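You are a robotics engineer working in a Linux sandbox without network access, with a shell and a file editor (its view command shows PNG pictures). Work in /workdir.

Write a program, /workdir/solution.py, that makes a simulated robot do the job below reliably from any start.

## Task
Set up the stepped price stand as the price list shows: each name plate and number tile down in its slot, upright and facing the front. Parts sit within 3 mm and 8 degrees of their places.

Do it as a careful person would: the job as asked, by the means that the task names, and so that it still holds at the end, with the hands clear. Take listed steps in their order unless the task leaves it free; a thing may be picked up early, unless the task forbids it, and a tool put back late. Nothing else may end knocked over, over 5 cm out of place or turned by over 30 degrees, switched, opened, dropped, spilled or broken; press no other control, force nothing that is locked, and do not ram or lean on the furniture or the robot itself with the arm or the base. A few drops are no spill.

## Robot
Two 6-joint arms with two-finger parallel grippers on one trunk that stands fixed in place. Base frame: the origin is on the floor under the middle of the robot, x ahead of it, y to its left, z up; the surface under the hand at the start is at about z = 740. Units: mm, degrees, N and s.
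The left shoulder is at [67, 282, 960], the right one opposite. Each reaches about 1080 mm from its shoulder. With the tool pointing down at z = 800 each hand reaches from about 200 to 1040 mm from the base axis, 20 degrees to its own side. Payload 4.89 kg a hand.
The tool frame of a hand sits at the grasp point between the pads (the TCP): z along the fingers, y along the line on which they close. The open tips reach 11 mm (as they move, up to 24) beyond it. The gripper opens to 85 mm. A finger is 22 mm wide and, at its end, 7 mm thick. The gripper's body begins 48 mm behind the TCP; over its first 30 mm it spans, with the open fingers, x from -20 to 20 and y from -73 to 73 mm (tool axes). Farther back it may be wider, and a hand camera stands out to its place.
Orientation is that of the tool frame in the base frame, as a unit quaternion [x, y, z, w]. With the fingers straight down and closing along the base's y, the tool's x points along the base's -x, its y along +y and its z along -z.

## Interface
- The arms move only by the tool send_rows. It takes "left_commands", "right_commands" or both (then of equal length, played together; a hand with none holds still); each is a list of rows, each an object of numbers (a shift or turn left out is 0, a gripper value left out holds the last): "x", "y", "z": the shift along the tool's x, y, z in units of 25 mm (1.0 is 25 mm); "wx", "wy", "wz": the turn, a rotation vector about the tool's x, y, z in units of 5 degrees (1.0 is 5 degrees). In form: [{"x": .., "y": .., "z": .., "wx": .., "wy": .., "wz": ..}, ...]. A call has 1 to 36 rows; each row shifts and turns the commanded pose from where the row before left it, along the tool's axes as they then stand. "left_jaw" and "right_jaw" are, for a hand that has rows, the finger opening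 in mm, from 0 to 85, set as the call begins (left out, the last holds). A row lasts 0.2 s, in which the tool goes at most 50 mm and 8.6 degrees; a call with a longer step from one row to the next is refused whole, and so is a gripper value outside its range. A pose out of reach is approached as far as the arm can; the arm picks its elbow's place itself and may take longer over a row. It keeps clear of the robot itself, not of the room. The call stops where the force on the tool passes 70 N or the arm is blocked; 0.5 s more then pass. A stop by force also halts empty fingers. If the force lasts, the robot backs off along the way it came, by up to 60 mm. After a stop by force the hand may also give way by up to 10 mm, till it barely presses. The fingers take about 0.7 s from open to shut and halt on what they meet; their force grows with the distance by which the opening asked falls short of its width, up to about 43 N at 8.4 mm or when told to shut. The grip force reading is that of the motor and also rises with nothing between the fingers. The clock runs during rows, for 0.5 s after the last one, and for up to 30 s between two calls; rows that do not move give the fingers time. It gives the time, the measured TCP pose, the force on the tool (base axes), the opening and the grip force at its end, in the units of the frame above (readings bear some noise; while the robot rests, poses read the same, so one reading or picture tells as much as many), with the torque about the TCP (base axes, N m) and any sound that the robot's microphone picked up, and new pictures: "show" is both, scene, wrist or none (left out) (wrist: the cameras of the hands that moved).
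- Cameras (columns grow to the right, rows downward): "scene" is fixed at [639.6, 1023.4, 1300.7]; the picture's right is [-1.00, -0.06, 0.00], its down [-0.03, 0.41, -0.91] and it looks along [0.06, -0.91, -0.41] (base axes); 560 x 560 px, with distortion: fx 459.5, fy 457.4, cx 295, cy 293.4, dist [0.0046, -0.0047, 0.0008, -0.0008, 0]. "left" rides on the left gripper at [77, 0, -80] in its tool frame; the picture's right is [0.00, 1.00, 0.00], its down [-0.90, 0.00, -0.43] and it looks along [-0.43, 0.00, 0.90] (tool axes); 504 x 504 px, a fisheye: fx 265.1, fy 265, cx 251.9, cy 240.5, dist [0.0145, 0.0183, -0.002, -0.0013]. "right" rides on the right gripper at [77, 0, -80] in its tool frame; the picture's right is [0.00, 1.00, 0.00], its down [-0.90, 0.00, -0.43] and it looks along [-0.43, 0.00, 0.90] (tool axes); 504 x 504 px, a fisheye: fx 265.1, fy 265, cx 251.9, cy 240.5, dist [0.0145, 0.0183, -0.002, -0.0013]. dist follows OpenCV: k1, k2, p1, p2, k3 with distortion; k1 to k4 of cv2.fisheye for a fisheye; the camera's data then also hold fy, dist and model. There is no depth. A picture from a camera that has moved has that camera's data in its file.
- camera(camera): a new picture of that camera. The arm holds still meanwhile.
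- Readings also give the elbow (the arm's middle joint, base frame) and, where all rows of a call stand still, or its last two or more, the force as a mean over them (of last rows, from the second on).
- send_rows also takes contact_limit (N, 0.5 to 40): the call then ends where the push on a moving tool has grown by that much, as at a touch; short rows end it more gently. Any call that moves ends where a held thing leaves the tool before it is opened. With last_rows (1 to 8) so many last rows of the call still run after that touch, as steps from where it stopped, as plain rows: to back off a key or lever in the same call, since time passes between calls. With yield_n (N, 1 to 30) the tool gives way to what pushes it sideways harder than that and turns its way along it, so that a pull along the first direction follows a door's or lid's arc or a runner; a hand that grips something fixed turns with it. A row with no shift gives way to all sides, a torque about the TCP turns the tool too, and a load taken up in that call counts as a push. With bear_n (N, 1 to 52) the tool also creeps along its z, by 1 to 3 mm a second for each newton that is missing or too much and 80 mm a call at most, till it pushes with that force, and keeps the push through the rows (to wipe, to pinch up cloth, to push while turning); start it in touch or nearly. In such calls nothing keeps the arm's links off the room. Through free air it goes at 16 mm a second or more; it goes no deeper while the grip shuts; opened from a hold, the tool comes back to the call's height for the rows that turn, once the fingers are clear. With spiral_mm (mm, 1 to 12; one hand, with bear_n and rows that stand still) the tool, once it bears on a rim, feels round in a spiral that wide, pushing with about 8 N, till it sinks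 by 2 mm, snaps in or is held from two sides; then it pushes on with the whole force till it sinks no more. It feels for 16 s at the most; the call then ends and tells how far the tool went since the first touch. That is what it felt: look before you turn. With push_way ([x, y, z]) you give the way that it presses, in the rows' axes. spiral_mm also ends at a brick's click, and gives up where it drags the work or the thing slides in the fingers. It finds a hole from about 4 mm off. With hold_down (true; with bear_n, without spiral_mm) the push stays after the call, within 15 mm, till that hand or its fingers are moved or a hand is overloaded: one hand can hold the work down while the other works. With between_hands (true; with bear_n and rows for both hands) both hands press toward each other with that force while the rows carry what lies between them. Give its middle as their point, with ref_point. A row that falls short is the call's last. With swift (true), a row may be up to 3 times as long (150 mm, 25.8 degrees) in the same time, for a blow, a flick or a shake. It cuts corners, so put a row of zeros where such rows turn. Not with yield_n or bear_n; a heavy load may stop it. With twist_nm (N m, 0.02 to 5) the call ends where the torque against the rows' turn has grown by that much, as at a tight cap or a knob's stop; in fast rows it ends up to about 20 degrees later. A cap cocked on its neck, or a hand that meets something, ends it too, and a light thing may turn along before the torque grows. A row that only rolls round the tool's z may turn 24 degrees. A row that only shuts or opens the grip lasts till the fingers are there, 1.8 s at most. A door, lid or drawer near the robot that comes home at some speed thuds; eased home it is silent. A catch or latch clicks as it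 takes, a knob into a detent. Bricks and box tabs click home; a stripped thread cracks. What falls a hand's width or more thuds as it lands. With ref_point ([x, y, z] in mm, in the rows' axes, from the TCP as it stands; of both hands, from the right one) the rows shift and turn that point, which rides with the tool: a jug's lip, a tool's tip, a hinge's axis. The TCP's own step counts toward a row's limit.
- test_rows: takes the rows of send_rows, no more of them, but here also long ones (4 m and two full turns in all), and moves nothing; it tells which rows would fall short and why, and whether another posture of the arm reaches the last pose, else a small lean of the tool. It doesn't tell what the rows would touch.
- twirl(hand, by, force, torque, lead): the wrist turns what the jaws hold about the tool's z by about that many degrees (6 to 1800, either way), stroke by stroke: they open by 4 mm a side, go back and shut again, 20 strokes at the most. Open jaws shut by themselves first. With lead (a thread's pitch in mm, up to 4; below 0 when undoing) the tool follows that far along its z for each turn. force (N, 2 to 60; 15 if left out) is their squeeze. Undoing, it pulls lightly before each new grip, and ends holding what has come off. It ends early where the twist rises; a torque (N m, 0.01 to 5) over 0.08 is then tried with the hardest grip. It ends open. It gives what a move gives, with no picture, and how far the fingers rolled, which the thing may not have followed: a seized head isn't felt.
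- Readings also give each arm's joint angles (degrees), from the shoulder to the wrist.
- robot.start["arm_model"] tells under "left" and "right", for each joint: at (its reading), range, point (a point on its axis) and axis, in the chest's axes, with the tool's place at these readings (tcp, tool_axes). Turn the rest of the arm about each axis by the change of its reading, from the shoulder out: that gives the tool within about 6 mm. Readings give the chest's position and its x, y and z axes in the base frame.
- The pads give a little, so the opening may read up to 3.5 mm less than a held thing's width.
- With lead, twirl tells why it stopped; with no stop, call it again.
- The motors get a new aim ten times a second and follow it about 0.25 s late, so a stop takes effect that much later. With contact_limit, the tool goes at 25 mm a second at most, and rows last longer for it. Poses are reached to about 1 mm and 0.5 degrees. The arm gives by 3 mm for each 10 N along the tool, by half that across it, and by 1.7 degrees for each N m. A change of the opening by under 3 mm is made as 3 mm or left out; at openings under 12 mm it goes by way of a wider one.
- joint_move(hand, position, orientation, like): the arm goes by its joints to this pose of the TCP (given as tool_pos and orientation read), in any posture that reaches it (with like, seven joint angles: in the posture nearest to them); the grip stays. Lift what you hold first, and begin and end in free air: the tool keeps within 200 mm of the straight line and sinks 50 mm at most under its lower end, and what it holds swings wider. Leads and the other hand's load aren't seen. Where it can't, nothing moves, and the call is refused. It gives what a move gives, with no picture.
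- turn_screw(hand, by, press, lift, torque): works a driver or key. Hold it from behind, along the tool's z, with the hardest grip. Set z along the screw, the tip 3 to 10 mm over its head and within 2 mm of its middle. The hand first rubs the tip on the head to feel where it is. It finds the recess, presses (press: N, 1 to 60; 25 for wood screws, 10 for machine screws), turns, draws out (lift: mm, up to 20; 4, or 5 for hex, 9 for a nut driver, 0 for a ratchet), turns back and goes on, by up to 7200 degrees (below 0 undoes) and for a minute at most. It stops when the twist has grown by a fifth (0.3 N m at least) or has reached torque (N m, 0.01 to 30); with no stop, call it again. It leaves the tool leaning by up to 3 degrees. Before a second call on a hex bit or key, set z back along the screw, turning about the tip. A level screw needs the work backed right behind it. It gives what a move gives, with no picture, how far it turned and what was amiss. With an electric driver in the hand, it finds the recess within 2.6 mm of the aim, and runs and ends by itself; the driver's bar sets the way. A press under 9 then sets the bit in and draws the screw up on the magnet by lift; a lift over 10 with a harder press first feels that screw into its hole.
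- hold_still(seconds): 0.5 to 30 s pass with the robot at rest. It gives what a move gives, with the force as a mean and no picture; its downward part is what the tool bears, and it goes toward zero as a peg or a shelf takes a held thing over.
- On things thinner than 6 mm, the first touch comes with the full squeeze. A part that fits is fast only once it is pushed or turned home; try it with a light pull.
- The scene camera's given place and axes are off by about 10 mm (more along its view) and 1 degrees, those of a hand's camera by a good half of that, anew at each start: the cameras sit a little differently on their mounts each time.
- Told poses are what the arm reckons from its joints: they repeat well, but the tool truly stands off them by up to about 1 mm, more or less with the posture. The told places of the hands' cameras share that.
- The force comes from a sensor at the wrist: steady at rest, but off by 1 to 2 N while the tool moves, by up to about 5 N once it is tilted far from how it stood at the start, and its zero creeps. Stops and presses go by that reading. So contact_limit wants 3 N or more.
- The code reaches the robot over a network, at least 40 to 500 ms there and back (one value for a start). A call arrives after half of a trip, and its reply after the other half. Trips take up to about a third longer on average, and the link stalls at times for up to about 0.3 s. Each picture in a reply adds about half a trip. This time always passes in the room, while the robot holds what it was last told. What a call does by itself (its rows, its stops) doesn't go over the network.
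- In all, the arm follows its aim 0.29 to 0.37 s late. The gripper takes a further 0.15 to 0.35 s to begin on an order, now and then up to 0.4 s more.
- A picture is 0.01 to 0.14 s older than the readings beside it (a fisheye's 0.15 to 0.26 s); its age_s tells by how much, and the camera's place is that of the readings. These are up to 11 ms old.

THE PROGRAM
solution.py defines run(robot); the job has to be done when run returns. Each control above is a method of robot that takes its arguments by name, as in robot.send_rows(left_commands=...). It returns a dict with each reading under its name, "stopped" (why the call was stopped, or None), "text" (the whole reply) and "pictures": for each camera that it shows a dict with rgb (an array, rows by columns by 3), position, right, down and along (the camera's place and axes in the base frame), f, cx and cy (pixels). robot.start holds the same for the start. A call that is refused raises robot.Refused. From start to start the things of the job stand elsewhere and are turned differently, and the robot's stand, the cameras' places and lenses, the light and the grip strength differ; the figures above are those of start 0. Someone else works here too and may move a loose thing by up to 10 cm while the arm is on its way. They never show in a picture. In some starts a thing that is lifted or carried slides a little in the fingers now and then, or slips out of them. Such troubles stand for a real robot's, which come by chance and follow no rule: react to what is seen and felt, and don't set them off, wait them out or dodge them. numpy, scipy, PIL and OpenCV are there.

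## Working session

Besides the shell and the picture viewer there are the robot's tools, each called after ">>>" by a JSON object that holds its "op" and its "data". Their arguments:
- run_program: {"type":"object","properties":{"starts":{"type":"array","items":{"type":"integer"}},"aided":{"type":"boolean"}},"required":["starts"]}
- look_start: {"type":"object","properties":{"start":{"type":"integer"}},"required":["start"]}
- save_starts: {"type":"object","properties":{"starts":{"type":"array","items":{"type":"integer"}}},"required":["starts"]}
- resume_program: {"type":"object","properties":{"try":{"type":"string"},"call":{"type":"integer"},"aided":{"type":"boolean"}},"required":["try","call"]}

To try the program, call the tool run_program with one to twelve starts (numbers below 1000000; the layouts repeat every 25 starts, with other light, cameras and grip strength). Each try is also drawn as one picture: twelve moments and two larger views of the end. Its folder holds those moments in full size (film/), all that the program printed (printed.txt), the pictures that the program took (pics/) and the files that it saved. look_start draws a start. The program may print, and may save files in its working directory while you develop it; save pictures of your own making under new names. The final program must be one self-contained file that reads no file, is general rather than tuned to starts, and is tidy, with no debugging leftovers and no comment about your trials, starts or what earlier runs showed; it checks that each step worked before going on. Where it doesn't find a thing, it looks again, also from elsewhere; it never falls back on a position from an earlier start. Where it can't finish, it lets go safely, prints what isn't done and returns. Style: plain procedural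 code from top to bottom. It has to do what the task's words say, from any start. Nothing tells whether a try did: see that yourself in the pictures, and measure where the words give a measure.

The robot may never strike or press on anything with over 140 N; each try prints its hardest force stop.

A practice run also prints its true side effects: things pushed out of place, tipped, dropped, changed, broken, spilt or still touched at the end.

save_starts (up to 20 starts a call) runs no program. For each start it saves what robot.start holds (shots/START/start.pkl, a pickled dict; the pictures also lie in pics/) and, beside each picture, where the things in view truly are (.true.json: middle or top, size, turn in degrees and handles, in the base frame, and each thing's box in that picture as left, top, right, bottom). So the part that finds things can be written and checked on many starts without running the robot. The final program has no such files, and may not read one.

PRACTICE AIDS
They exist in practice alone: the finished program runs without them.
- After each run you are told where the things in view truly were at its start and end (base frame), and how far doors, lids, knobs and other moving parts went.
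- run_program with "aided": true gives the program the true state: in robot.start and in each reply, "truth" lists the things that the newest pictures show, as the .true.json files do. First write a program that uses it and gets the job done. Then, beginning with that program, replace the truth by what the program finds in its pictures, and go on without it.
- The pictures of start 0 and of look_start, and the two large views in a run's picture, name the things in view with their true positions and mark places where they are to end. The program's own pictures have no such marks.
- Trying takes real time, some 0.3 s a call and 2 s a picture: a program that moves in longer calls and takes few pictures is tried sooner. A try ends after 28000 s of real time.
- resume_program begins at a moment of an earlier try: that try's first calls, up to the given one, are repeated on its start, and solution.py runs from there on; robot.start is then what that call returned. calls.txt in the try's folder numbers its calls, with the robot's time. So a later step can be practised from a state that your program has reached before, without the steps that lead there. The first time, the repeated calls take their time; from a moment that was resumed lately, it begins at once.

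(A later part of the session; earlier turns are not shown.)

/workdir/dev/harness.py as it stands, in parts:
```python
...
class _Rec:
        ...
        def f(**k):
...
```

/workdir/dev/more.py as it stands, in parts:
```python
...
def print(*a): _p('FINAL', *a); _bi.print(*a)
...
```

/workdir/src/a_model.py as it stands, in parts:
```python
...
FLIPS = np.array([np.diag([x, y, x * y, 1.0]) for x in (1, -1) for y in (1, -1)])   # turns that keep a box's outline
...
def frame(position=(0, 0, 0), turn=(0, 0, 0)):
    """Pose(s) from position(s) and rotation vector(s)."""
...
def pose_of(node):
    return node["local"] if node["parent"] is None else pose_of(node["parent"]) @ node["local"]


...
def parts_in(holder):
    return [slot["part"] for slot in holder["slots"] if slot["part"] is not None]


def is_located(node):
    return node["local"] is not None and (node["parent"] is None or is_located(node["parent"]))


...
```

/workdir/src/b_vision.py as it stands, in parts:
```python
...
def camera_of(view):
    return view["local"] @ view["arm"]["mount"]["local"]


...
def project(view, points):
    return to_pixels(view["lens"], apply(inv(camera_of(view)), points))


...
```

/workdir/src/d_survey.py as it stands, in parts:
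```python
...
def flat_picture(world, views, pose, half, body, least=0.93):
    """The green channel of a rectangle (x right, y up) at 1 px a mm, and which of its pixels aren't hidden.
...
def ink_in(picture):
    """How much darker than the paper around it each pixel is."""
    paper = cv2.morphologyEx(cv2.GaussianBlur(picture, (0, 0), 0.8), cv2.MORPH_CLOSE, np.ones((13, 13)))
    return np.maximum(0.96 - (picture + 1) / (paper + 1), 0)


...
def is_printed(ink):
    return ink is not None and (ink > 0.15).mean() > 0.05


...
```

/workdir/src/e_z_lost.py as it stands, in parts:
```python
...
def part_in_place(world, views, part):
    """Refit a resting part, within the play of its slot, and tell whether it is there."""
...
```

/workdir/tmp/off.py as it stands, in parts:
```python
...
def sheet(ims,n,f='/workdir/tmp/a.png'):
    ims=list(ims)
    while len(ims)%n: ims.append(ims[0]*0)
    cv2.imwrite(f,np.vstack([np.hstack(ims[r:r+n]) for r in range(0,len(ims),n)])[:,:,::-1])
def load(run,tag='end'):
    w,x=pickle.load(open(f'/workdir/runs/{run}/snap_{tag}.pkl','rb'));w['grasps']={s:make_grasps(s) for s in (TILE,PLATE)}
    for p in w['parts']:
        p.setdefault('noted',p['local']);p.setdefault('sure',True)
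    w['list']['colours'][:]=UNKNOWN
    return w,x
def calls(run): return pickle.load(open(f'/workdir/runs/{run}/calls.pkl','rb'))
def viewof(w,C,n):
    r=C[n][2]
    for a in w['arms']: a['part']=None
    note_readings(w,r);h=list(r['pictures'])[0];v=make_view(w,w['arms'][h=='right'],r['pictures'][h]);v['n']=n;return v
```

```bash
cd /workdir && cat tmp/sm.py tmp/rec.py tmp/vs.py tmp/ed.py tmp/t21.py tmp/t22.py tmp/t23.py; df -h . | tail -1; du -sh runs
```

```text
import sys,re,glob
for d in sorted(sum([glob.glob('/workdir/runs/'+a) for a in sys.argv[1:]],[])):
    s=open(d+'/log.txt').read();a,_,b=s.partition('read_jobs =')
    like=re.findall(r'LIKE min (\S+) margin (\S+)',a)
    conf={k:min([float(x) for x in re.findall(r'\] '+k+r' 2.00  = ([\d.]+)',b)],default=-1) for k in ('stand','tile rack','plate rack')};conf['far']=min([float(x) for x in re.findall(r'far  = ([\d.]+)',b)],default=-1)
    pip=[float(x) for x in re.findall(r'part_in_place.* = \w+ ([\d.]+)',b)]
    ih=re.findall(r'INHAND view(\d+) (\S+) \[(.*?)\](?: TRUE-est \[(.*?)\] tilt (\S+))?',b);odd=[]
    for n,sc,tw,tr,ti in ih:
        tw=[float(x) for x in tw.split()];tr=[float(x) for x in tr.split()] or [0]
        if float(sc)<.6 or max(map(abs,tw))>2.2 or max(map(abs,tr))>1.8: odd.append(f'{n}:{sc} x{tw[0]} z{tw[2]} r{tw[4]} err{tr} {ti}')
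    print(d.split('/')[-1],b[:16].split()[1:2],like,'conf',list(conf.values()),'part',min(pip,default=-1),'set',len(re.findall('SET=True',b)),'/',len(re.findall('> set_part',b)),'spiral',b.count('SPIRAL'),'again',a.count('> find_again'),b.count('> find_again'),'lost',b.count('> find_part'),'EXC'*('Traceback' in s),re.findall(r't=(\d+)',s)[-1],' '.join(re.findall('FINAL.*',s)))
    if odd: print('    ','; '.join(odd))
import sys,re,glob
# print the recoveries (set_part blocks with a loss)
for d in sorted(sum([glob.glob('/workdir/runs/'+a) for a in sys.argv[1:]],[])):
    s=open(d+'/log.txt').read();print('==',d.split('/')[-1])
    for blk in s.split('> set_part')[1:]:
        if 'find_part' not in blk and 'SET=True' in blk and 'FRONT' not in blk: continue
        o=[blk.split()[0]]
        for l in blk.split('\n'):
            l=l.strip()
            if l.startswith('INJECT'): o.append('INJ')
            elif l.startswith('SEEK'):
                m=re.match(r'SEEK (\d+) (\w+)(?: \[(.*?)\] (\S+) (.*))?',l)
                o.append(f'S{m[1]}:no' if m[2]=='False' else f"S{m[1]}:{m[4]} z{float(m[3].split()[2]):.0f} "+re.sub(r'\s+',' ',m[5].replace('TRUE-est','').replace(' rack','R').replace('tilt','')))
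            elif l.startswith('FRONT'): o.append('F'+l[6]+l[l.index('['):])
            elif l.startswith('< plan_move'):
                m=re.search(r'= \[(\w+),grasp\((\S+) .*?rest\((.*?) \[(.*?)\]',l)
                o.append('\n    NOPLAN' if not m else f"\n    {m[1][0]}{float(m[2]):.0f}>{m[3]}{[int(float(x)) for x in m[4].split()[3:]]}")
            elif l.startswith('< grip'): o.append('g'+re.search(r'= (\w)',l)[1]+re.search(r'lean (\d+)',l)[1])
            elif l.startswith('< put_down'): o.append('p'+re.search(r'= (\w)',l)[1])
            elif l.startswith('! call'): o.append('!'+l.split()[2]+('sp' if 'SPIRAL' in l else 'drop' if 'held thing' in l else ''))
            elif l.startswith('< part_in_place') and '= False' in l: o.append('GONE'+re.search(r'view(\d+)',l)[1])
            elif l.startswith('INHAND'):
                m=re.match(r'INHAND view(\d+) (\S+) \[(.*?)\](?: TRUE-est \[(.*?)\] tilt (\S+))?',l);tw=[float(x) for x in m[3].split()];tr=[float(x) for x in (m[4] or '0').split()]
                if float(m[2])<.6 or max(map(abs,tw))>2.5 or max(map(abs,tr))>2: o.append(f'H{m[1]}:{m[2]}{tw}{tr}{m[5]}')
            elif re.match(r'< (set_part|draw_near|nudge|put_aside)',l): o.append(l.split()[1]+'='+(re.search(r'SET=(\w+)',l) or re.search(r'= (\w+)',l))[1])
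            elif 'Error' in l: o.append(l[:70])
            if l.startswith('< set_part'): break
        print(' '.join(o))
import sys,cv2,numpy as np
# usage: vs.py cols size run:idx,idx ...
n=int(sys.argv[1]);z=int(sys.argv[2]);ims=[]
for a in sys.argv[3:]:
    r,ii=a.split(':')
    for i in ii.split(','):
        im=cv2.imread(f'/workdir/runs/{r}/v{int(i):03d}.jpg')
        if z<0: im=im[504+z//2:504-z//2,504+z//2:504-z//2].copy();cv2.putText(im,r[4:]+' '+i,(4,16),0,.55,(0,255,0),1)
        else: im=cv2.resize(im,(z,z),interpolation=cv2.INTER_AREA)
        ims.append(im)
while len(ims)%n: ims.append(ims[0]*0)
cv2.imwrite('/workdir/tmp/a.png',np.vstack([np.hstack(ims[r:r+n]) for r in range(0,len(ims),n)]))
def ed(f,*pairs):
    f='/workdir/'+f;s=open(f).read()
    for a,b in zip(pairs[::2],pairs[1::2]):
        assert a in s,('missing',f,a[:80])
        s=s.replace(a,b)
    open(f,'w').write(s)
exec(open('tmp/off.py').read())
if len(sys.argv)>2: exec(sys.argv[2])
_ag=agreement
out=[];oth=[]
for f in sorted(sum([glob.glob(f'runs/{g}/snap_lost*.pkl') for g in sys.argv[1].split(',')],[])):
    run,tag=f.split('/')[1],f.split('snap_')[1][:-4]
    if run=='013_start0' and int(tag[4:])>700: continue
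    w,x=load(run,tag);p=x['part'];V=x['views'];a=x.get('args',(p['last_seen'],180))
    if a[1]<100: continue
    T={tuple(t['centre']):t for t in x['truth'] or [] if sorted(t['size'])==sorted(2*np.array(p['size']))}
    T=[t for t in T.values() if min(norm(pose_of(q)[:3,3]-t['centre']) for q in w['parts'] if is_located(q))>4]
    fit(w,V,located_bodies(w),[wobbling(v) for v in V],(5,3,2,1.5));r=seek_part(w,V,p,*a)
    o=[(part_in_place(w,V,q),agreement(w,V,[q],2.0))[1] for q in w['parts'] if is_located(q) and q is not p and norm(pose_of(q)[:2,3]-a[0][:2])<180];o=sorted(k for k in o if k is not None)
    s=f"{run[1:3]}_{run[9:]}:{tag[4:]} T{[(int(norm(t['centre'][:2]-a[0][:2])),t['tilt']) for t in T]} oth{np.round(o[:3],2)} "
    if r:
        s+='found d=%.1f ag=%.2f z=%d'%(min([norm(pose_of(p)[:3,3]-t['centre']) for t in T],default=-1),agreement(w,V,[p],1.5),pose_of(p)[2,3]);s+=' '+str(np.array([print_shown(w,V,p,f,p['ink']) for f in FLIPS]))+' wrong %.2f'%max(print_shown(w,V,p,f,q['ink']) for f in FLIPS for q in w['parts'] if q['size']==p['size'] and q['label'].split('#')[0]!=p['label'].split('#')[0])
        q=make_body('tile',[(box((0,0,0),p['size']),p['colours'][0])]);q.update(size=p['size'],slot=None);w['parts'].append(q)
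        if seek_part(w,V,q,*a): s+=' PHANTOM %s %.2f'%(pose_of(q)[:3,3].round(),agreement(w,V,[q],1.0))
    else: s+='NOT FOUND'
    print(s,flush=True)
exec(open('tmp/off.py').read())
ims=[]
for run,tag in eval(sys.argv[1]):
    w,x=load(run,'lost%d'%tag);p=x['part'];V=x['views'];a=x.get('args',(p['last_seen'],180))
    res=[]
    for pose in guess_part(w,V,p,*a)[:10]:
        attach(p,None,pose);fit(w,V,[p],[(p,pose,spread(3,3,3,8,8,8))],(4,3,3,2,2,1.5))
        res.append((agreement(w,V,[p],1.0) or 0,p['local']))
        if len(res)<5: print(run,pose[:3,3].round(),p['local'][:3,3].round(),round(res[-1][0],2),[len(visible_edges(w,v,[p])[0]) for v in V])
    p['local']=max(res,key=lambda r:r[0])[1]
    ims+=[cv2.resize(draw(w,v,[p],3),(490,490),interpolation=cv2.INTER_AREA) for v in V[:4]]
sheet(ims,4)
exec(open('tmp/off.py').read())
def why(w,a,goal):
    start=a['aim'];obs=obstacles_for(w,a);hand=hand_boxes(a['jaw'],1.0)
    print('start',start[:3,3],solve_arm(a,start[None])[:2],'goal',goal[:3,3],solve_arm(a,goal[None])[:2])
    for height in np.arange(max(start[2,3],goal[2,3]),TABLE+650,100):
        ends=np.array([lifted_to(a,p,height) for p in (start,goal)]);places,angles=ends[:,:3,3],solve_arm(a,ends)[1]
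        share=np.arange(1,21)[:,None]/20;cr=wrist_pose(*(e[0]+share*(e[1]-e[0]) for e in (places,angles)))
        print(int(height),[(int(solve_arm(a,x)[0].min()),int(clearance(solve_arm(a,x)[2][:,1:],obs,10).min()),int(clearance(x[:,None]@hand,o,20).min())) for x,o in ((line(start,ends[0],25),obs),(cr,[*obs,*leeway(w)]),(line(ends[1],goal,25),obs))])
w,x=load('014_start6');p=w['parts'][7];C=calls('014_start6')
a,g,r=plan_move(w,p,w['stand']['slots'][17]);a['jaw']=40;G=backed(pose_of(p)@g['pose'],HOVER)
print(a['name']);why(w,a,G)
/dev/vda        252G  9.0G   73G  11% /
7.5G	runs
```

```bash
cd /workdir && for r in runs/013_* runs/014_*; do echo $r; grep "part_in_place" $r/log.txt | grep "= False" | sed 's/^ *//' | cut -c1-200; done
```

```text
runs/013_start0
< part_in_place  [view686] 0#2  = False 0.38 TRUE-est [-0.3 -2.1 -0.5] tilt 6/0.1 t=1892 cpu=0.0
< part_in_place  [view706] 0#2  = False 0.38 TRUE-est [-0.3 -2.4 -0.3] tilt 6/0.1 t=1951 cpu=0.0
< part_in_place  [view740] 0#2  = False 0.17 TRUE-est [-0.7 -1.8 -0.6] tilt 6/0.1 t=2048 cpu=0.0
< part_in_place  [view760] 0#2  = False 0.38 TRUE-est [-0.5 -2.1 -0.4] tilt 6/0.1 t=2110 cpu=0.0
< part_in_place  [view788] 0#2  = False 0.38 TRUE-est [-0.6 -2.  -0.5] tilt 6/0.1 t=2194 cpu=0.1
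< part_in_place  [view822] 0#2  = False 0.20 TRUE-est [-0.6 -2.  -0.3] tilt 6/0.1 t=2291 cpu=0.0
< part_in_place  [view856] 0#2  = False 0.17 TRUE-est [-0.4 -1.7 -0.4] tilt 6/0.1 t=2390 cpu=0.0
runs/013_start1
runs/013_start3
runs/013_start4
runs/014_start0
< part_in_place  [view439,view441,view443,view445] 6#10  = False 0.39 [ 0.8  0.  -0.   0.2] TRUE-est [-6.9 -0.1 -2.5] tilt 65/0.2 t=1295 cpu=0.0
< part_in_place  [view884] 0#0  = False 0.44 [-0.  0.  0.  0.] TRUE-est [-0.7 -0.5 -0.3] tilt 90/91.5 t=2800 cpu=0.0
runs/014_start1
< part_in_place  [view320,view322,view324,view326] 9#13  = False 0.42 [ 1.8 -0.2 -0.   0.3] TRUE-est [ 9.9 -1.6  3.7] tilt 37/0.4 t=924 cpu=0.0
< part_in_place  [view424,view426,view428,view430] 9#14  = False 0.48 [ 0.1  0.2 -0.  -0.6] TRUE-est [ 0.7 -0.1 -0.2] tilt 0/0.5 t=1249 cpu=0.0
< part_in_place  [view541,view543,view545,view547] 5#9  = False 0.46 [ 0.2 -1.6  0.   4. ]  t=1623 cpu=0.0
< part_in_place  [view824] 5#8  = False 0.49 [-0.1 -0.  -0.   0. ] TRUE-est [ 1.  -0.5  0.4] tilt 0/0.2 t=2452 cpu=0.0
< part_in_place  [view928] 5#8  = False 0.49 [ 0.1  0.  -0.  -0.1] TRUE-est [ 1.  -0.5  0.3] tilt 0/0.3 t=2795 cpu=0.0
< part_in_place  [view932] 0#1  = False 0.49 [-0.  -0.2 -0.   0.6] TRUE-est [ 0.8 -0.5  0.5] tilt 0/0.4 t=2804 cpu=0.0
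< part_in_place  [view1000] 5#8  = False 0.41 [ 0.1  0.1 -0.  -0.2] TRUE-est [ 1.1 -0.5  0.3] tilt 0/0.4 t=3034 cpu=0.0
runs/014_start6
< part_in_place  [view317,view319,view321,view323] 5#8  = False 0.29 [-0.6  0.1 -0.  -0.2] TRUE-est [-9.5 -0.1  3. ] tilt 37/0.4 t=855 cpu=0.0
< part_in_place  [view716] 5#9  = False 0.35 [-0.2 -0.2 -0.   0.7]  t=1992 cpu=0.0
runs/014_start7
```

```bash
cd /workdir && python3 tmp/vs.py 2 -620 014_start1:824,932,1000 014_start6:716
```

```text
(no output)
```

View /workdir/tmp/a.png

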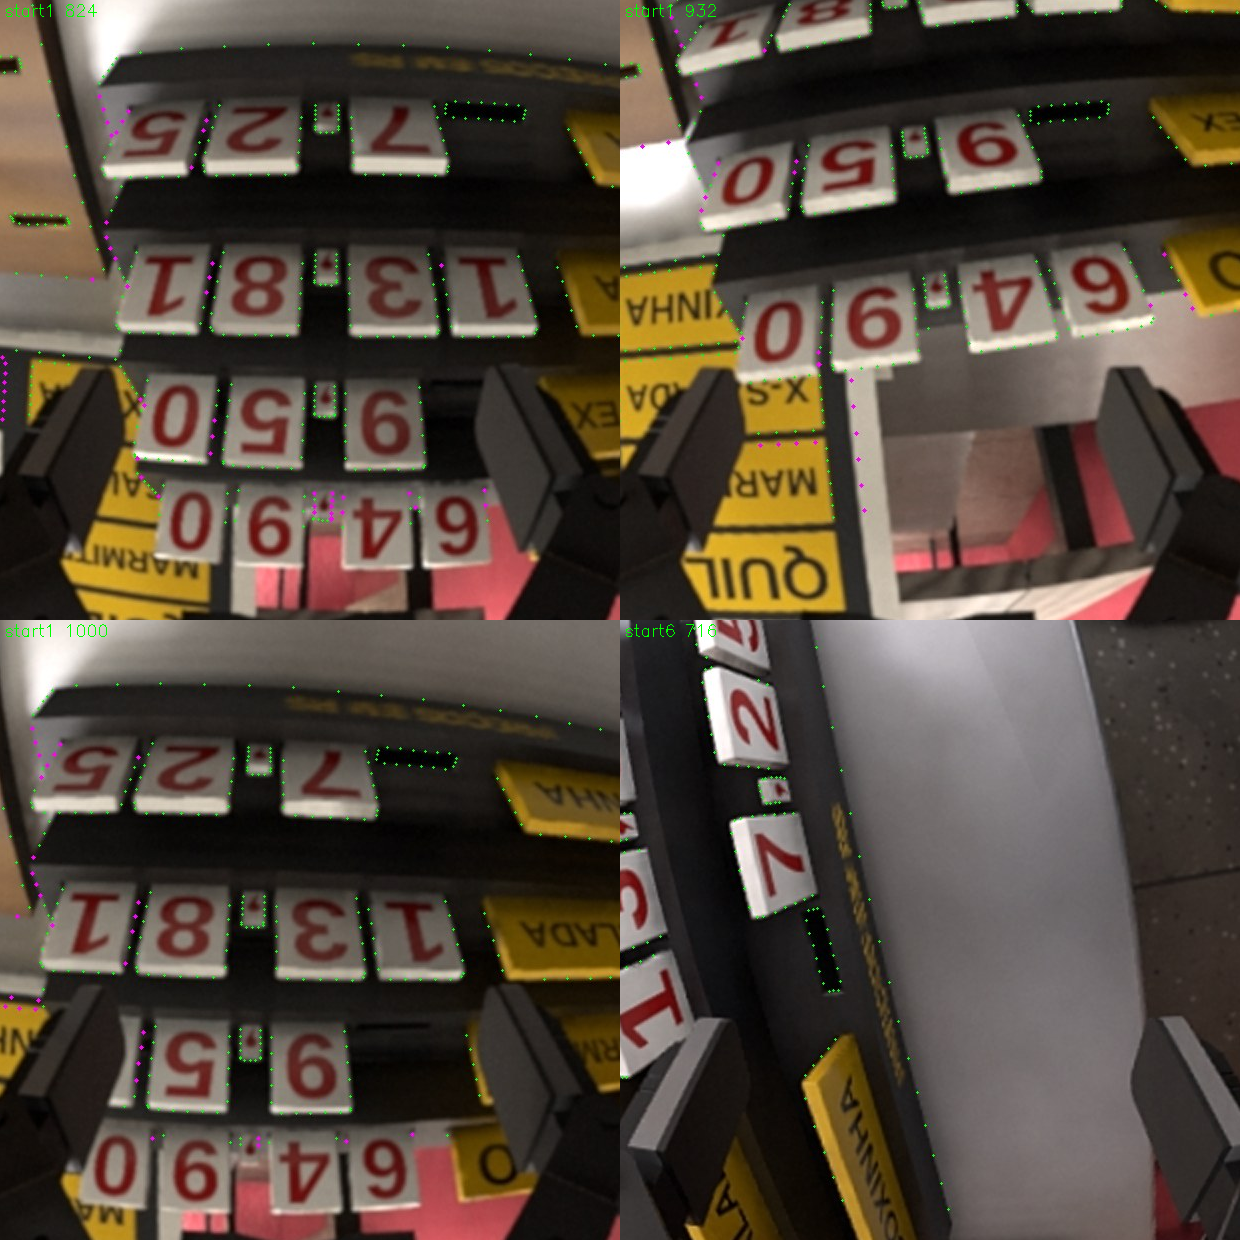

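```bash
cd /workdir && cp -r src tmp/src_014 && grep -n "inspect_stand" -A40 runs/014_start7/log.txt | grep -E "inspect_stand|look_at" | cut -c1-150 | head -20; ls runs/014_start1/snap* runs/014_start0/snap* runs/014_start6/snap* runs/014_start7/snap* | sed 's/runs.//;s/snap_//;s/.pkl//' | tr '\n' ' '; python3 tmp/rec.py '014_start1' | uniq | cut -c1-260 | head -60
```

```text
014_start0/end 014_start0/lost180 014_start0/lost189 014_start0/lost446 014_start0/lost455 014_start0/lost463 014_start0/lost77 014_start0/lost85 014_start0/lost858 014_start0/lost866 014_start0/lost874 014_start0/lost882 014_start0/lost894 014_start0/lost902 014_start1/end 014_start1/lost107 014_start1/lost161 014_start1/lost169 014_start1/lost327 014_start1/lost335 014_start1/lost343 014_start1/lost415 014_start1/lost423 014_start1/lost431 014_start1/lost439 014_start1/lost447 014_start1/lost465 014_start1/lost473 014_start1/lost481 014_start1/lost490 014_start1/lost532 014_start1/lost540 014_start1/lost548 014_start1/lost556 014_start1/lost564 014_start1/lost572 014_start1/lost580 014_start1/lost588 014_start1/lost596 014_start1/lost781 014_start1/lost789 014_start1/lost797 014_start1/lost805 014_start1/lost813 014_start1/lost821 014_start1/lost837 014_start1/lost845 014_start1/lost893 014_start1/lost901 014_start1/lost909 014_start1/lost917 014_start1/lost925 014_start1/lost941 014_start1/lost949 014_start1/lost957 014_start1/lost965 014_start1/lost973 014_start1/lost981 014_start1/lost989 014_start1/lost99 014_start1/lost997 014_start6/end 014_start6/lost111 014_start6/lost119 014_start6/lost211 014_start6/lost219 014_start6/lost324 014_start6/lost332 014_start6/lost340 014_start6/lost382 014_start6/lost390 014_start6/lost526 014_start6/lost534 014_start7/end 014_start7/lost149 014_start7/lost157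 014_start7/lost357 014_start7/lost366 014_start7/lost60 014_start7/lost68 == 014_start1
X-SALADA#18 
    l6>stand[0, 0, 0] gT0 INJ !88 pF pF S99:0.93 z760  plateR [-1.5 0.6 0.2] 90/90.0 S107:0.73 z760  plateR [ 1.6 0.6 -0.1] 90/90.0 FT[0.00,0.46,0.00,-0.90] X-SALADA#18 
    l52>plate rack[-127, 0, 127] gT45 H118:1.00[2.7, -0.4, 0.3, 0.0, 0.2, -0.2][-3.1, -0.4, -1.2]90/90.2 pT FT[0.00,-0.87,0.00,-0.82] X-SALADA#18 pF 
    l6>stand[0, 0, 0] gT45 !137 pT pF set_part=True
MARMITEX#19 
    l6>stand[0, 0, 0] gT0 INJ !150 pF pF S161:0.90 z761  plateR [ 1. 0.2 -0.5] 90/90.0 S169:0.87 z761  plateR [-1. 0.2 0.6] 90/90.0 FF[0.00,-0.99,0.00,-0.99] MARMITEX#19 
    l52>plate rack[0, -90, 0] gT45 pT FT[0.77,-0.91,-1.10,-0.94] MARMITEX#19 pF 
    l6>stand[0, 0, 0] gT45 !201 pT pF set_part=True
8#12 
    l6>stand[0, 0, 0] gT0 INJ !316 pF pF GONE320 S327:0.78 z762  tileR [-2.1 -0.8 -0.9] 90/94.2 S335:0.80 z760  tileR [-1.5 0.7 -0.8] 90/90.0 FT[0.00,-0.48,0.00,0.97] 8#12 S335:0.87 z776  tileR [ 2.9 1.8 -1.1] 37/140.9 S343:0.75 z775  tileR [ 1.4 1.7 -1.2] 37/
    l52>plate rack[-69, -69, 69] gT0 pT pF 
    l30>plate rack[0, 0, 0] gT45 pT pF 
    l6>stand[0, 0, 0] gT0 pT pF set_part=True
0#0 
    l6>stand[0, 0, 0] gT0 INJ !404 pF pF S415:no S423:no GONE424 S431:no S439:no S447:no set_part=False
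1#4 
    l6>stand[0, 0, 0] gT0 INJ !454 pF pF S465:no S473:no S481:0.65 z763  tileR [ 1. -2.3 -0. ] 90/84.0 S490:0.71 z763  tileR [-0.5 -2.5 -0.3] 90/92.0 FF[0.00,-0.05,0.00,-0.50] 0#0 SWAP S490:no 
    l52>plate rack[-127, 0, 127] gT34 H499:0.53[5.4, -0.7, -0.1, -0.2, -0.0, -0.3][-6.4, 1.5, -0.0]90/90.0 !500 pT FT[0.00,0.60,0.00,0.61] 1#4 pF 
    l6>plate rack[0, 0, 0] gT45 H517:1.00[-0.0, -0.3, -1.3, -0.1, 0.0, -0.1][2.2, 0.5, 0.3]0/0.1 pT FT[-0.76,0.00,-0.30,0.00] 1#4 SWAP pF S532:no S540:no GONE541 S548:no S556:no S564:no set_part=False
9#14 S572:1.00 z771 slot tileR S580:0.86 z771 slot tileR FT[0.13,-0.65,-0.19,-0.99] 1#4 SWAP S580:0.67 z771 slot tileR [-1.7 -0.4 0.9] 0/0.6 S588:0.74 z771 slot tileR [-1.7 0.4 -0.8] 0/179.6 FT[0.02,-0.98,0.15,-0.64] 1#4 SWAP S588:0.66 z744  None [-1.9 -0.2 -1
    l6>stand[0, 0, 0] gT0 !606 !607sp pT pF set_part=True
0#2 
    l6>stand[0, 0, 0] gT0 pT pF set_part=True
0#0 
    l6>stand[0, 0, 0] gT0 H724:0.81[-0.1, 0.1, -1.7, -0.3, 0.1, -0.0][-0.2, -0.6, 2.3]0/0.3 pT FF[-0.16,0.00,-0.09,0.01] 0#0 pF 
    l6>stand[0, 0, 0] gT1 pT FF[-0.99,0.00,-0.57,0.00] 0#0 pF 
    l6>stand[0, 0, 0] gT0 H764:0.93[-0.1, 0.1, -1.9, -0.2, -0.0, -0.0][0.5, -0.1, 2.7]1/0.3 pT FF[-0.17,0.00,-0.11,-0.02] 0#0 pF 
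    NOPLAN set_part=False
1#4 S781:0.63 z849  None S789:no S797:no S805:no S813:no S821:no set_part=False
0#2 set_part=True
5#8 S837:1.00 z778 slot stand [ 0.7 -0.6 0.4] 0/0.5 S845:0.94 z778 slot stand [ 0.9 -0.6 0.4] 0/0.4 FT[0.20,-0.53,-0.21,-0.99] 1#4 SWAP S845:no set_part=True
0#0 
    l6>stand[0, 0, 0] gT1 pT FF[-0.98,0.00,-0.57,0.00] 0#0 pF 
    l6>stand[0, 0, 0] gT0 !877 pT FF[-0.16,0.00,-0.09,-0.06] 0#0 pF 
    NOPLAN set_part=False
1#4 S893:no S901:no S909:no S917:no S925:no set_part=False
0#2 set_part=True
5#8 S941:1.00 z778 slot stand [-1. 0.6 0.3] 0/0.5 S949:0.96 z778 slot stand [-1. 0.6 0.3] 0/0.4 FF[-0.95,-0.13,-0.54,0.55] 0#1 SWAP S949:0.84 z842 slot stand [ 0.8 -0.4 0.5] 0/0.5 S957:0.84 z842 slot stand [-0.8 -0.3 -0.5] 0/179.7 FF[-0.14,-0.97,0.96,-0.56] 0#
0#0 set_part=False
1#4 S965:no S973:no S981:no S989:no S997:no set_part=False
0#1 set_part=False
0#2 set_part=True
```

```bash
cd /workdir && cat > tmp/t24.py <<'EOF'
# collect (picture, shown) of part faces for the print benchmark
exec(open('tmp/off.py').read())
D=[]
def faces(w,V,p):
    return [flat_picture(w,V,pose_of(p)@f@frame((0,-3,0),(90,0,0)),p['size'][::2],p,0.1) for f in FLIPS]
for run,tags in {'014_start0':[85,189,455],'014_start1':[107,169,335],'014_start6':[119,219,332,390,534],'014_start7':[68,157,366]}.items():
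    for t in tags:
        w,x=load(run,'lost%d'%t);V=x['views'];a=x['args']
        inks=[(p['label'].split('#')[0],p['size'],p['ink']) for p in w['parts']]
        for p in w['parts']:
            if is_located(p) and p is not x['part'] and p['slot'] is not None and norm(pose_of(p)[:2,3]-a[0][:2])<130:
                part_in_place(w,V,p);D.append((run,t,p['label'],p['size'],faces(w,V,p),inks))
for run in ['013_start1','013_start3','013_start4','014_start0','014_start7']:
    w,x=load(run);C=calls(run);inks=[(p['label'].split('#')[0],p['size'],p['ink']) for p in w['parts']]
    N=[n for n,c in enumerate(C) if n and c[2].get('pictures')][-4:]
    for n in N:
        v=viewof(w,C,n)
        for p in parts_in(w['stand']):
            if norm(pose_of(p)[:3,3]-camera_of(v)[:3,3])<230 and np.allclose(p['noted'],p['slot']['local'],atol=.01):
                part_in_place(w,[v],p);F=faces(w,[v],p)
                if F[0][0] is not None: D.append((run,'e%d'%n,p['label'],p['size'],F,inks))
pickle.dump(D,open('tmp/prints.pkl','wb'));print(len(D))
EOF
time python3 tmp/t24.py
cat > tmp/t25.py <<'EOF'
exec(open('tmp/off.py').read())
D=pickle.load(open('tmp/prints.pkl','rb'))
def score(F,ink,blur=1.5,mode=0):
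    picture,shown=F
    if picture is None or not is_printed(ink): return 0.0
    known=cv2.GaussianBlur(np.pad(ink,((0,len(picture)-len(ink)),(0,0))),(0,0),blur)
    shown=cv2.erode(np.uint8(shown),np.ones((3,3)))>0
    seen=cv2.GaussianBlur(ink_in(picture)*shown,(0,0),blur)
    if mode==0:
        seen*=known.max()/max(seen.max(),.4*known.max())
        miss=min(np.sum(shown*(seen-np.roll(known,s,(0,1)))**2) for s in itertools.product(range(-3,4),repeat=2))
        return (np.sum(shown*known**2)-2*miss)/np.sum(known**2)
    share=np.sum(shown*known**2)/np.sum(known**2)
    best=max(np.sum(seen*k*shown)/max(norm(seen*shown),.35*norm(k*shown),1e-3)/max(norm(k*shown),1e-3) for k in [np.roll(known,s,(0,1)) for s in itertools.product(range(-3,4),repeat=2)])
    return share*(2*best**2-1)
for blur,mode in ((2,0),(1.5,0),(2,1),(1.5,1),(1,1)):
    R=[]
    for run,t,label,size,F,inks in D:
        name=label.split('#')[0];own=inks[int(label.split('#')[1])][2]
        good=score(F[0],own,blur,mode)
        U={n:i for n,s,i in inks if s==size}
        bad=max((score(F[k],i,blur,mode),n,k) for k in range(4) for n,i in U.items() if k or n!=name)
        R.append((good,good-bad[0],bad,run[4:],t,label))
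    g=np.array([r[:2] for r in R]);print(blur,mode,'good',np.percentile(g[:,0],[0,2,5,10,25,50]),'margin',np.percentile(g[:,1],[0,2,5,10,25,50]),'bad',np.percentile([r[2][0] for r in R],[50,90,100]))
EOF
time python3 tmp/t25.py
```

```text
36
2 0 good [-0.21 -0.06  0.    0.    0.    0.67] margin [-0.16 -0.05  0.    0.    0.    0.14] bad [0.19 0.81 0.86]
1.5 0 good [-0.41 -0.12  0.    0.    0.    0.59] margin [-0.21 -0.06  0.    0.    0.    0.17] bad [0.03 0.75 0.81]
2 1 good [-0.19 -0.06  0.    0.    0.    0.74] margin [-0.14 -0.04  0.    0.    0.    0.15] bad [0.27 0.81 0.86]
1.5 1 good [-0.36 -0.11  0.    0.    0.    0.68] margin [-0.17 -0.05  0.    0.    0.    0.19] bad [0.09 0.75 0.81]
1 1 good [-0.5  -0.15  0.    0.    0.    0.62] margin [-0.23 -0.07  0.    0.    0.    0.24] bad [0.   0.7  0.74]
real	0m6.475s
user	0m5.291s
sys	0m1.180s

real	0m5.372s
user	0m5.481s
sys	0m0.076s
```

```bash
cd /workdir && cat > tmp/t26.py <<'EOF'
exec(open('tmp/t25.py').read().split('for blur,mode')[0])
ims=[]
for run,t,label,size,F,inks in D:
    name=label.split('#')[0];own=inks[int(label.split('#')[1])][2]
    U={n:i for n,s,i in inks if s==size}
    bad=max((round(score(F[k],i,1,1),2),n,k) for k in range(4) for n,i in U.items() if k or n!=name)
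    print(run[4:],t,label,'%.2f'%score(F[0],own,1,1),bad, end=' | ')
EOF
python3 tmp/t26.py; for r in 013_start1 014_start0 014_start7; do tail -3 runs/$r/log.txt | cut -c1-200; done
```

```text
start0 85 QUILO#16 0.00 (0.0, 'X-SALADA', 2) | start0 85 PASTEL#20 0.69 (0.0, 'X-SALADA', 3) | start0 189 PASTEL#20 0.71 (np.float32(-0.13), 'CHOPP', 0) | start0 455 4#7 0.00 (0.0, '9', 2) | start0 455 5#8 0.00 (0.0, '9', 2) | start0 455 9#13 0.84 (np.float32(0.62), '0', 0) | start1 107 PASTEL#20 0.26 (np.float32(-0.34), 'X-SALADA', 0) | start1 169 PASTEL#20 0.57 (np.float32(-0.11), 'CHOPP', 0) | start1 335 4#7 0.00 (0.0, '9', 2) | start1 335 6#10 0.73 (np.float32(0.54), '0', 0) | start1 335 9#14 0.64 (np.float32(0.41), '0', 0) | start6 119 PASTEL#20 0.59 (0.0, 'X-SALADA', 3) | start6 219 0#1 0.00 (0.0, '9', 2) | start6 219 0#2 0.00 (0.0, '9', 2) | start6 219 1#3 0.00 (0.0, '9', 2) | start6 219 1#4 0.00 (0.0, '9', 2) | start6 219 3#6 1.00 (np.float32(0.66), '8', 0) | start6 219 4#7 0.99 (np.float32(0.15), '8', 0) | start6 219 5#8 -0.50 (np.float32(-0.27), '5', 2) | start6 219 9#13 0.97 (np.float32(0.7), '0', 0) | start6 332 4#7 0.00 (0.0, '9', 2) | start6 332 6#10 0.93 (np.float32(0.69), '0', 0) | start6 332 9#13 0.93 (np.float32(0.73), '0', 0) | start6 332 9#14 0.93 (np.float32(0.72), '0', 0) | start6 390 0#2 1.00 (np.float32(0.69), '9', 0) | start6 390 1#3 0.99 (np.float32(0.27), '3', 0) | start6 534 0#2 0.00 (0.0, '9', 2) | start7 68 CHOPP#15 0.00 (0.0, 'X-SALADA', 2) | start7 68 QUILO#16 0.00 (0.0, 'X-SALADA', 2) | start7 68 X-SALADA#18 0.85 (np.float32(0.11), 'COXINHA', 0) | start7 68 MARMITEX#19 0.97 (np.float32(0.05), 'X-SALADA', 0) | start7 366 6#10 1.00 (np.float32(0.74), '8', 0) | start7 366 COXINHA#17 0.91 (np.float32(0.08), 'X-SALADA', 0) | start7 366 X-SALADA#18 0.30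 (np.float32(0.05), 'MARMITEX', 0) | start0 e913 COXINHA#17 0.91 (np.float32(0.09), 'MARMITEX', 0) | start7 e385 COXINHA#17 0.24 (0.0, 'X-SALADA', 3) |     raise RuntimeError("no hand gets to a place to look from")
RuntimeError: no hand gets to a place to look from

                                                              ~~~~~~~~~~~^^^^^^^^
TypeError: 'NoneType' object is not subscriptable

                                                              ~~~~~~~~~~~^^^^^^^^
TypeError: 'NoneType' object is not subscriptable
```

```bash
cd /workdir && grep -h "SEEK" runs/014_start0/log.txt | cut -c1-170 | tail -7;  grep -h "SEEK" runs/014_start1/log.txt | grep " 74[0-9]\." | cut -c1-170; grep -h "SEEK" runs/014_start6/log.txt runs/014_start7/log.txt | grep " 74[0-9]\." | cut -c1-170
cat > tmp/t27.py <<'EOF'
# crops around true lying parts
exec(open('tmp/off.py').read())
ims=[]
for run,tag in eval(sys.argv[1]):
    w,x=load(run,'lost%d'%tag);p=x['part'];V=x['views'];a=x['args']
    T={tuple(t['centre']):t for t in x['truth'] if sorted(t['size'])==sorted(2*np.array(p['size'])) and t['centre'][2]<750}
    t=min(T.values(),key=lambda t:norm(t['centre']-a[0]));print(run,tag,t['centre'],t['tilt'],a[0])
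    for v in V[-8:]+V[:8-len(V)]:
        c=project(v,np.array([t['centre']]))[0]
        M=np.array([[3,0,90-3*c[0]],[0,3,90-3*c[1]]],float)
        ims.append(cv2.warpAffine(np.clip(v['rgb'],0,255).astype('u1'),M,(180,180),flags=cv2.INTER_CUBIC))
sheet(ims,8)
EOF
python3 tmp/t27.py "[('014_start0',866),('014_start0',882),('014_start0',902),('014_start1',596),('014_start1',415),('014_start1',447)]"
```

```text
    SEEK 463 True [ 581.7 -147.2  761.5   81.5  -45.1  -45.1] 0.79  tile rack TRUE-est [ 0.3 -0.5  1.1] tilt 90/90.0
    SEEK 858 True [341.9 -64.3 745.4  87.  -54.2 -61.5] 0.68  None TRUE-est [ 1.1 -2.2  0.3] tilt 90/95.6
    SEEK 866 False
    SEEK 874 True [342.  -64.2 745.8  54.8  76.1  85.6] 0.62  None TRUE-est [-0.7 -2.8 -0.6] tilt 90/82.8
    SEEK 882 True [341.3 -65.2 743.9  85.5 -50.1 -64.8] 0.62  None TRUE-est [ 0.2 -0.9 -0.7] tilt 90/92.0
    SEEK 894 True [341.7 -64.5 743.   60.4  81.6  81.6] 0.95  None TRUE-est [-0.6 -0.   0.1] tilt 90/90.0
    SEEK 902 True [341.7 -64.3 743.   76.3 -56.9 -56.9] 0.79  None TRUE-est [ 0.7 -0.  -0.1] tilt 90/90.0
    SEEK 588 True [572.5  -9.5 743.6  84.   54.2  69.3] 0.66  None TRUE-est [-1.9 -0.2 -1.1] tilt 90/91.7
    SEEK 357 True [662.7 -73.8 744.2  80.8  23.9  20.2] 0.90  None TRUE-est [-0.2 -1.3  1. ] tilt 90/83.7
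    SEEK 366 True [ 662.3  -74.   744.6   32.9 -119.3 -107.2] 0.61  None TRUE-est [-0.  -1.8 -1. ] tilt 90/96.9
014_start0 866 [342.0, -65.0, 743.0] 90 [341.87 -64.34 745.35]
014_start0 882 [342.0, -65.0, 743.0] 90 [342.   -64.21 745.82]
014_start0 902 [342.0, -65.0, 743.0] 90 [341.7  -64.47 743.  ]
014_start1 596 [571.0, -11.0, 743.0] 90 [572.46  -9.46 743.62]
014_start1 415 [571.0, -11.0, 743.0] 90 [497.48 341.67 770.  ]
014_start1 447 [571.0, -11.0, 743.0] 90 [571.71 507.36 770.  ]
```

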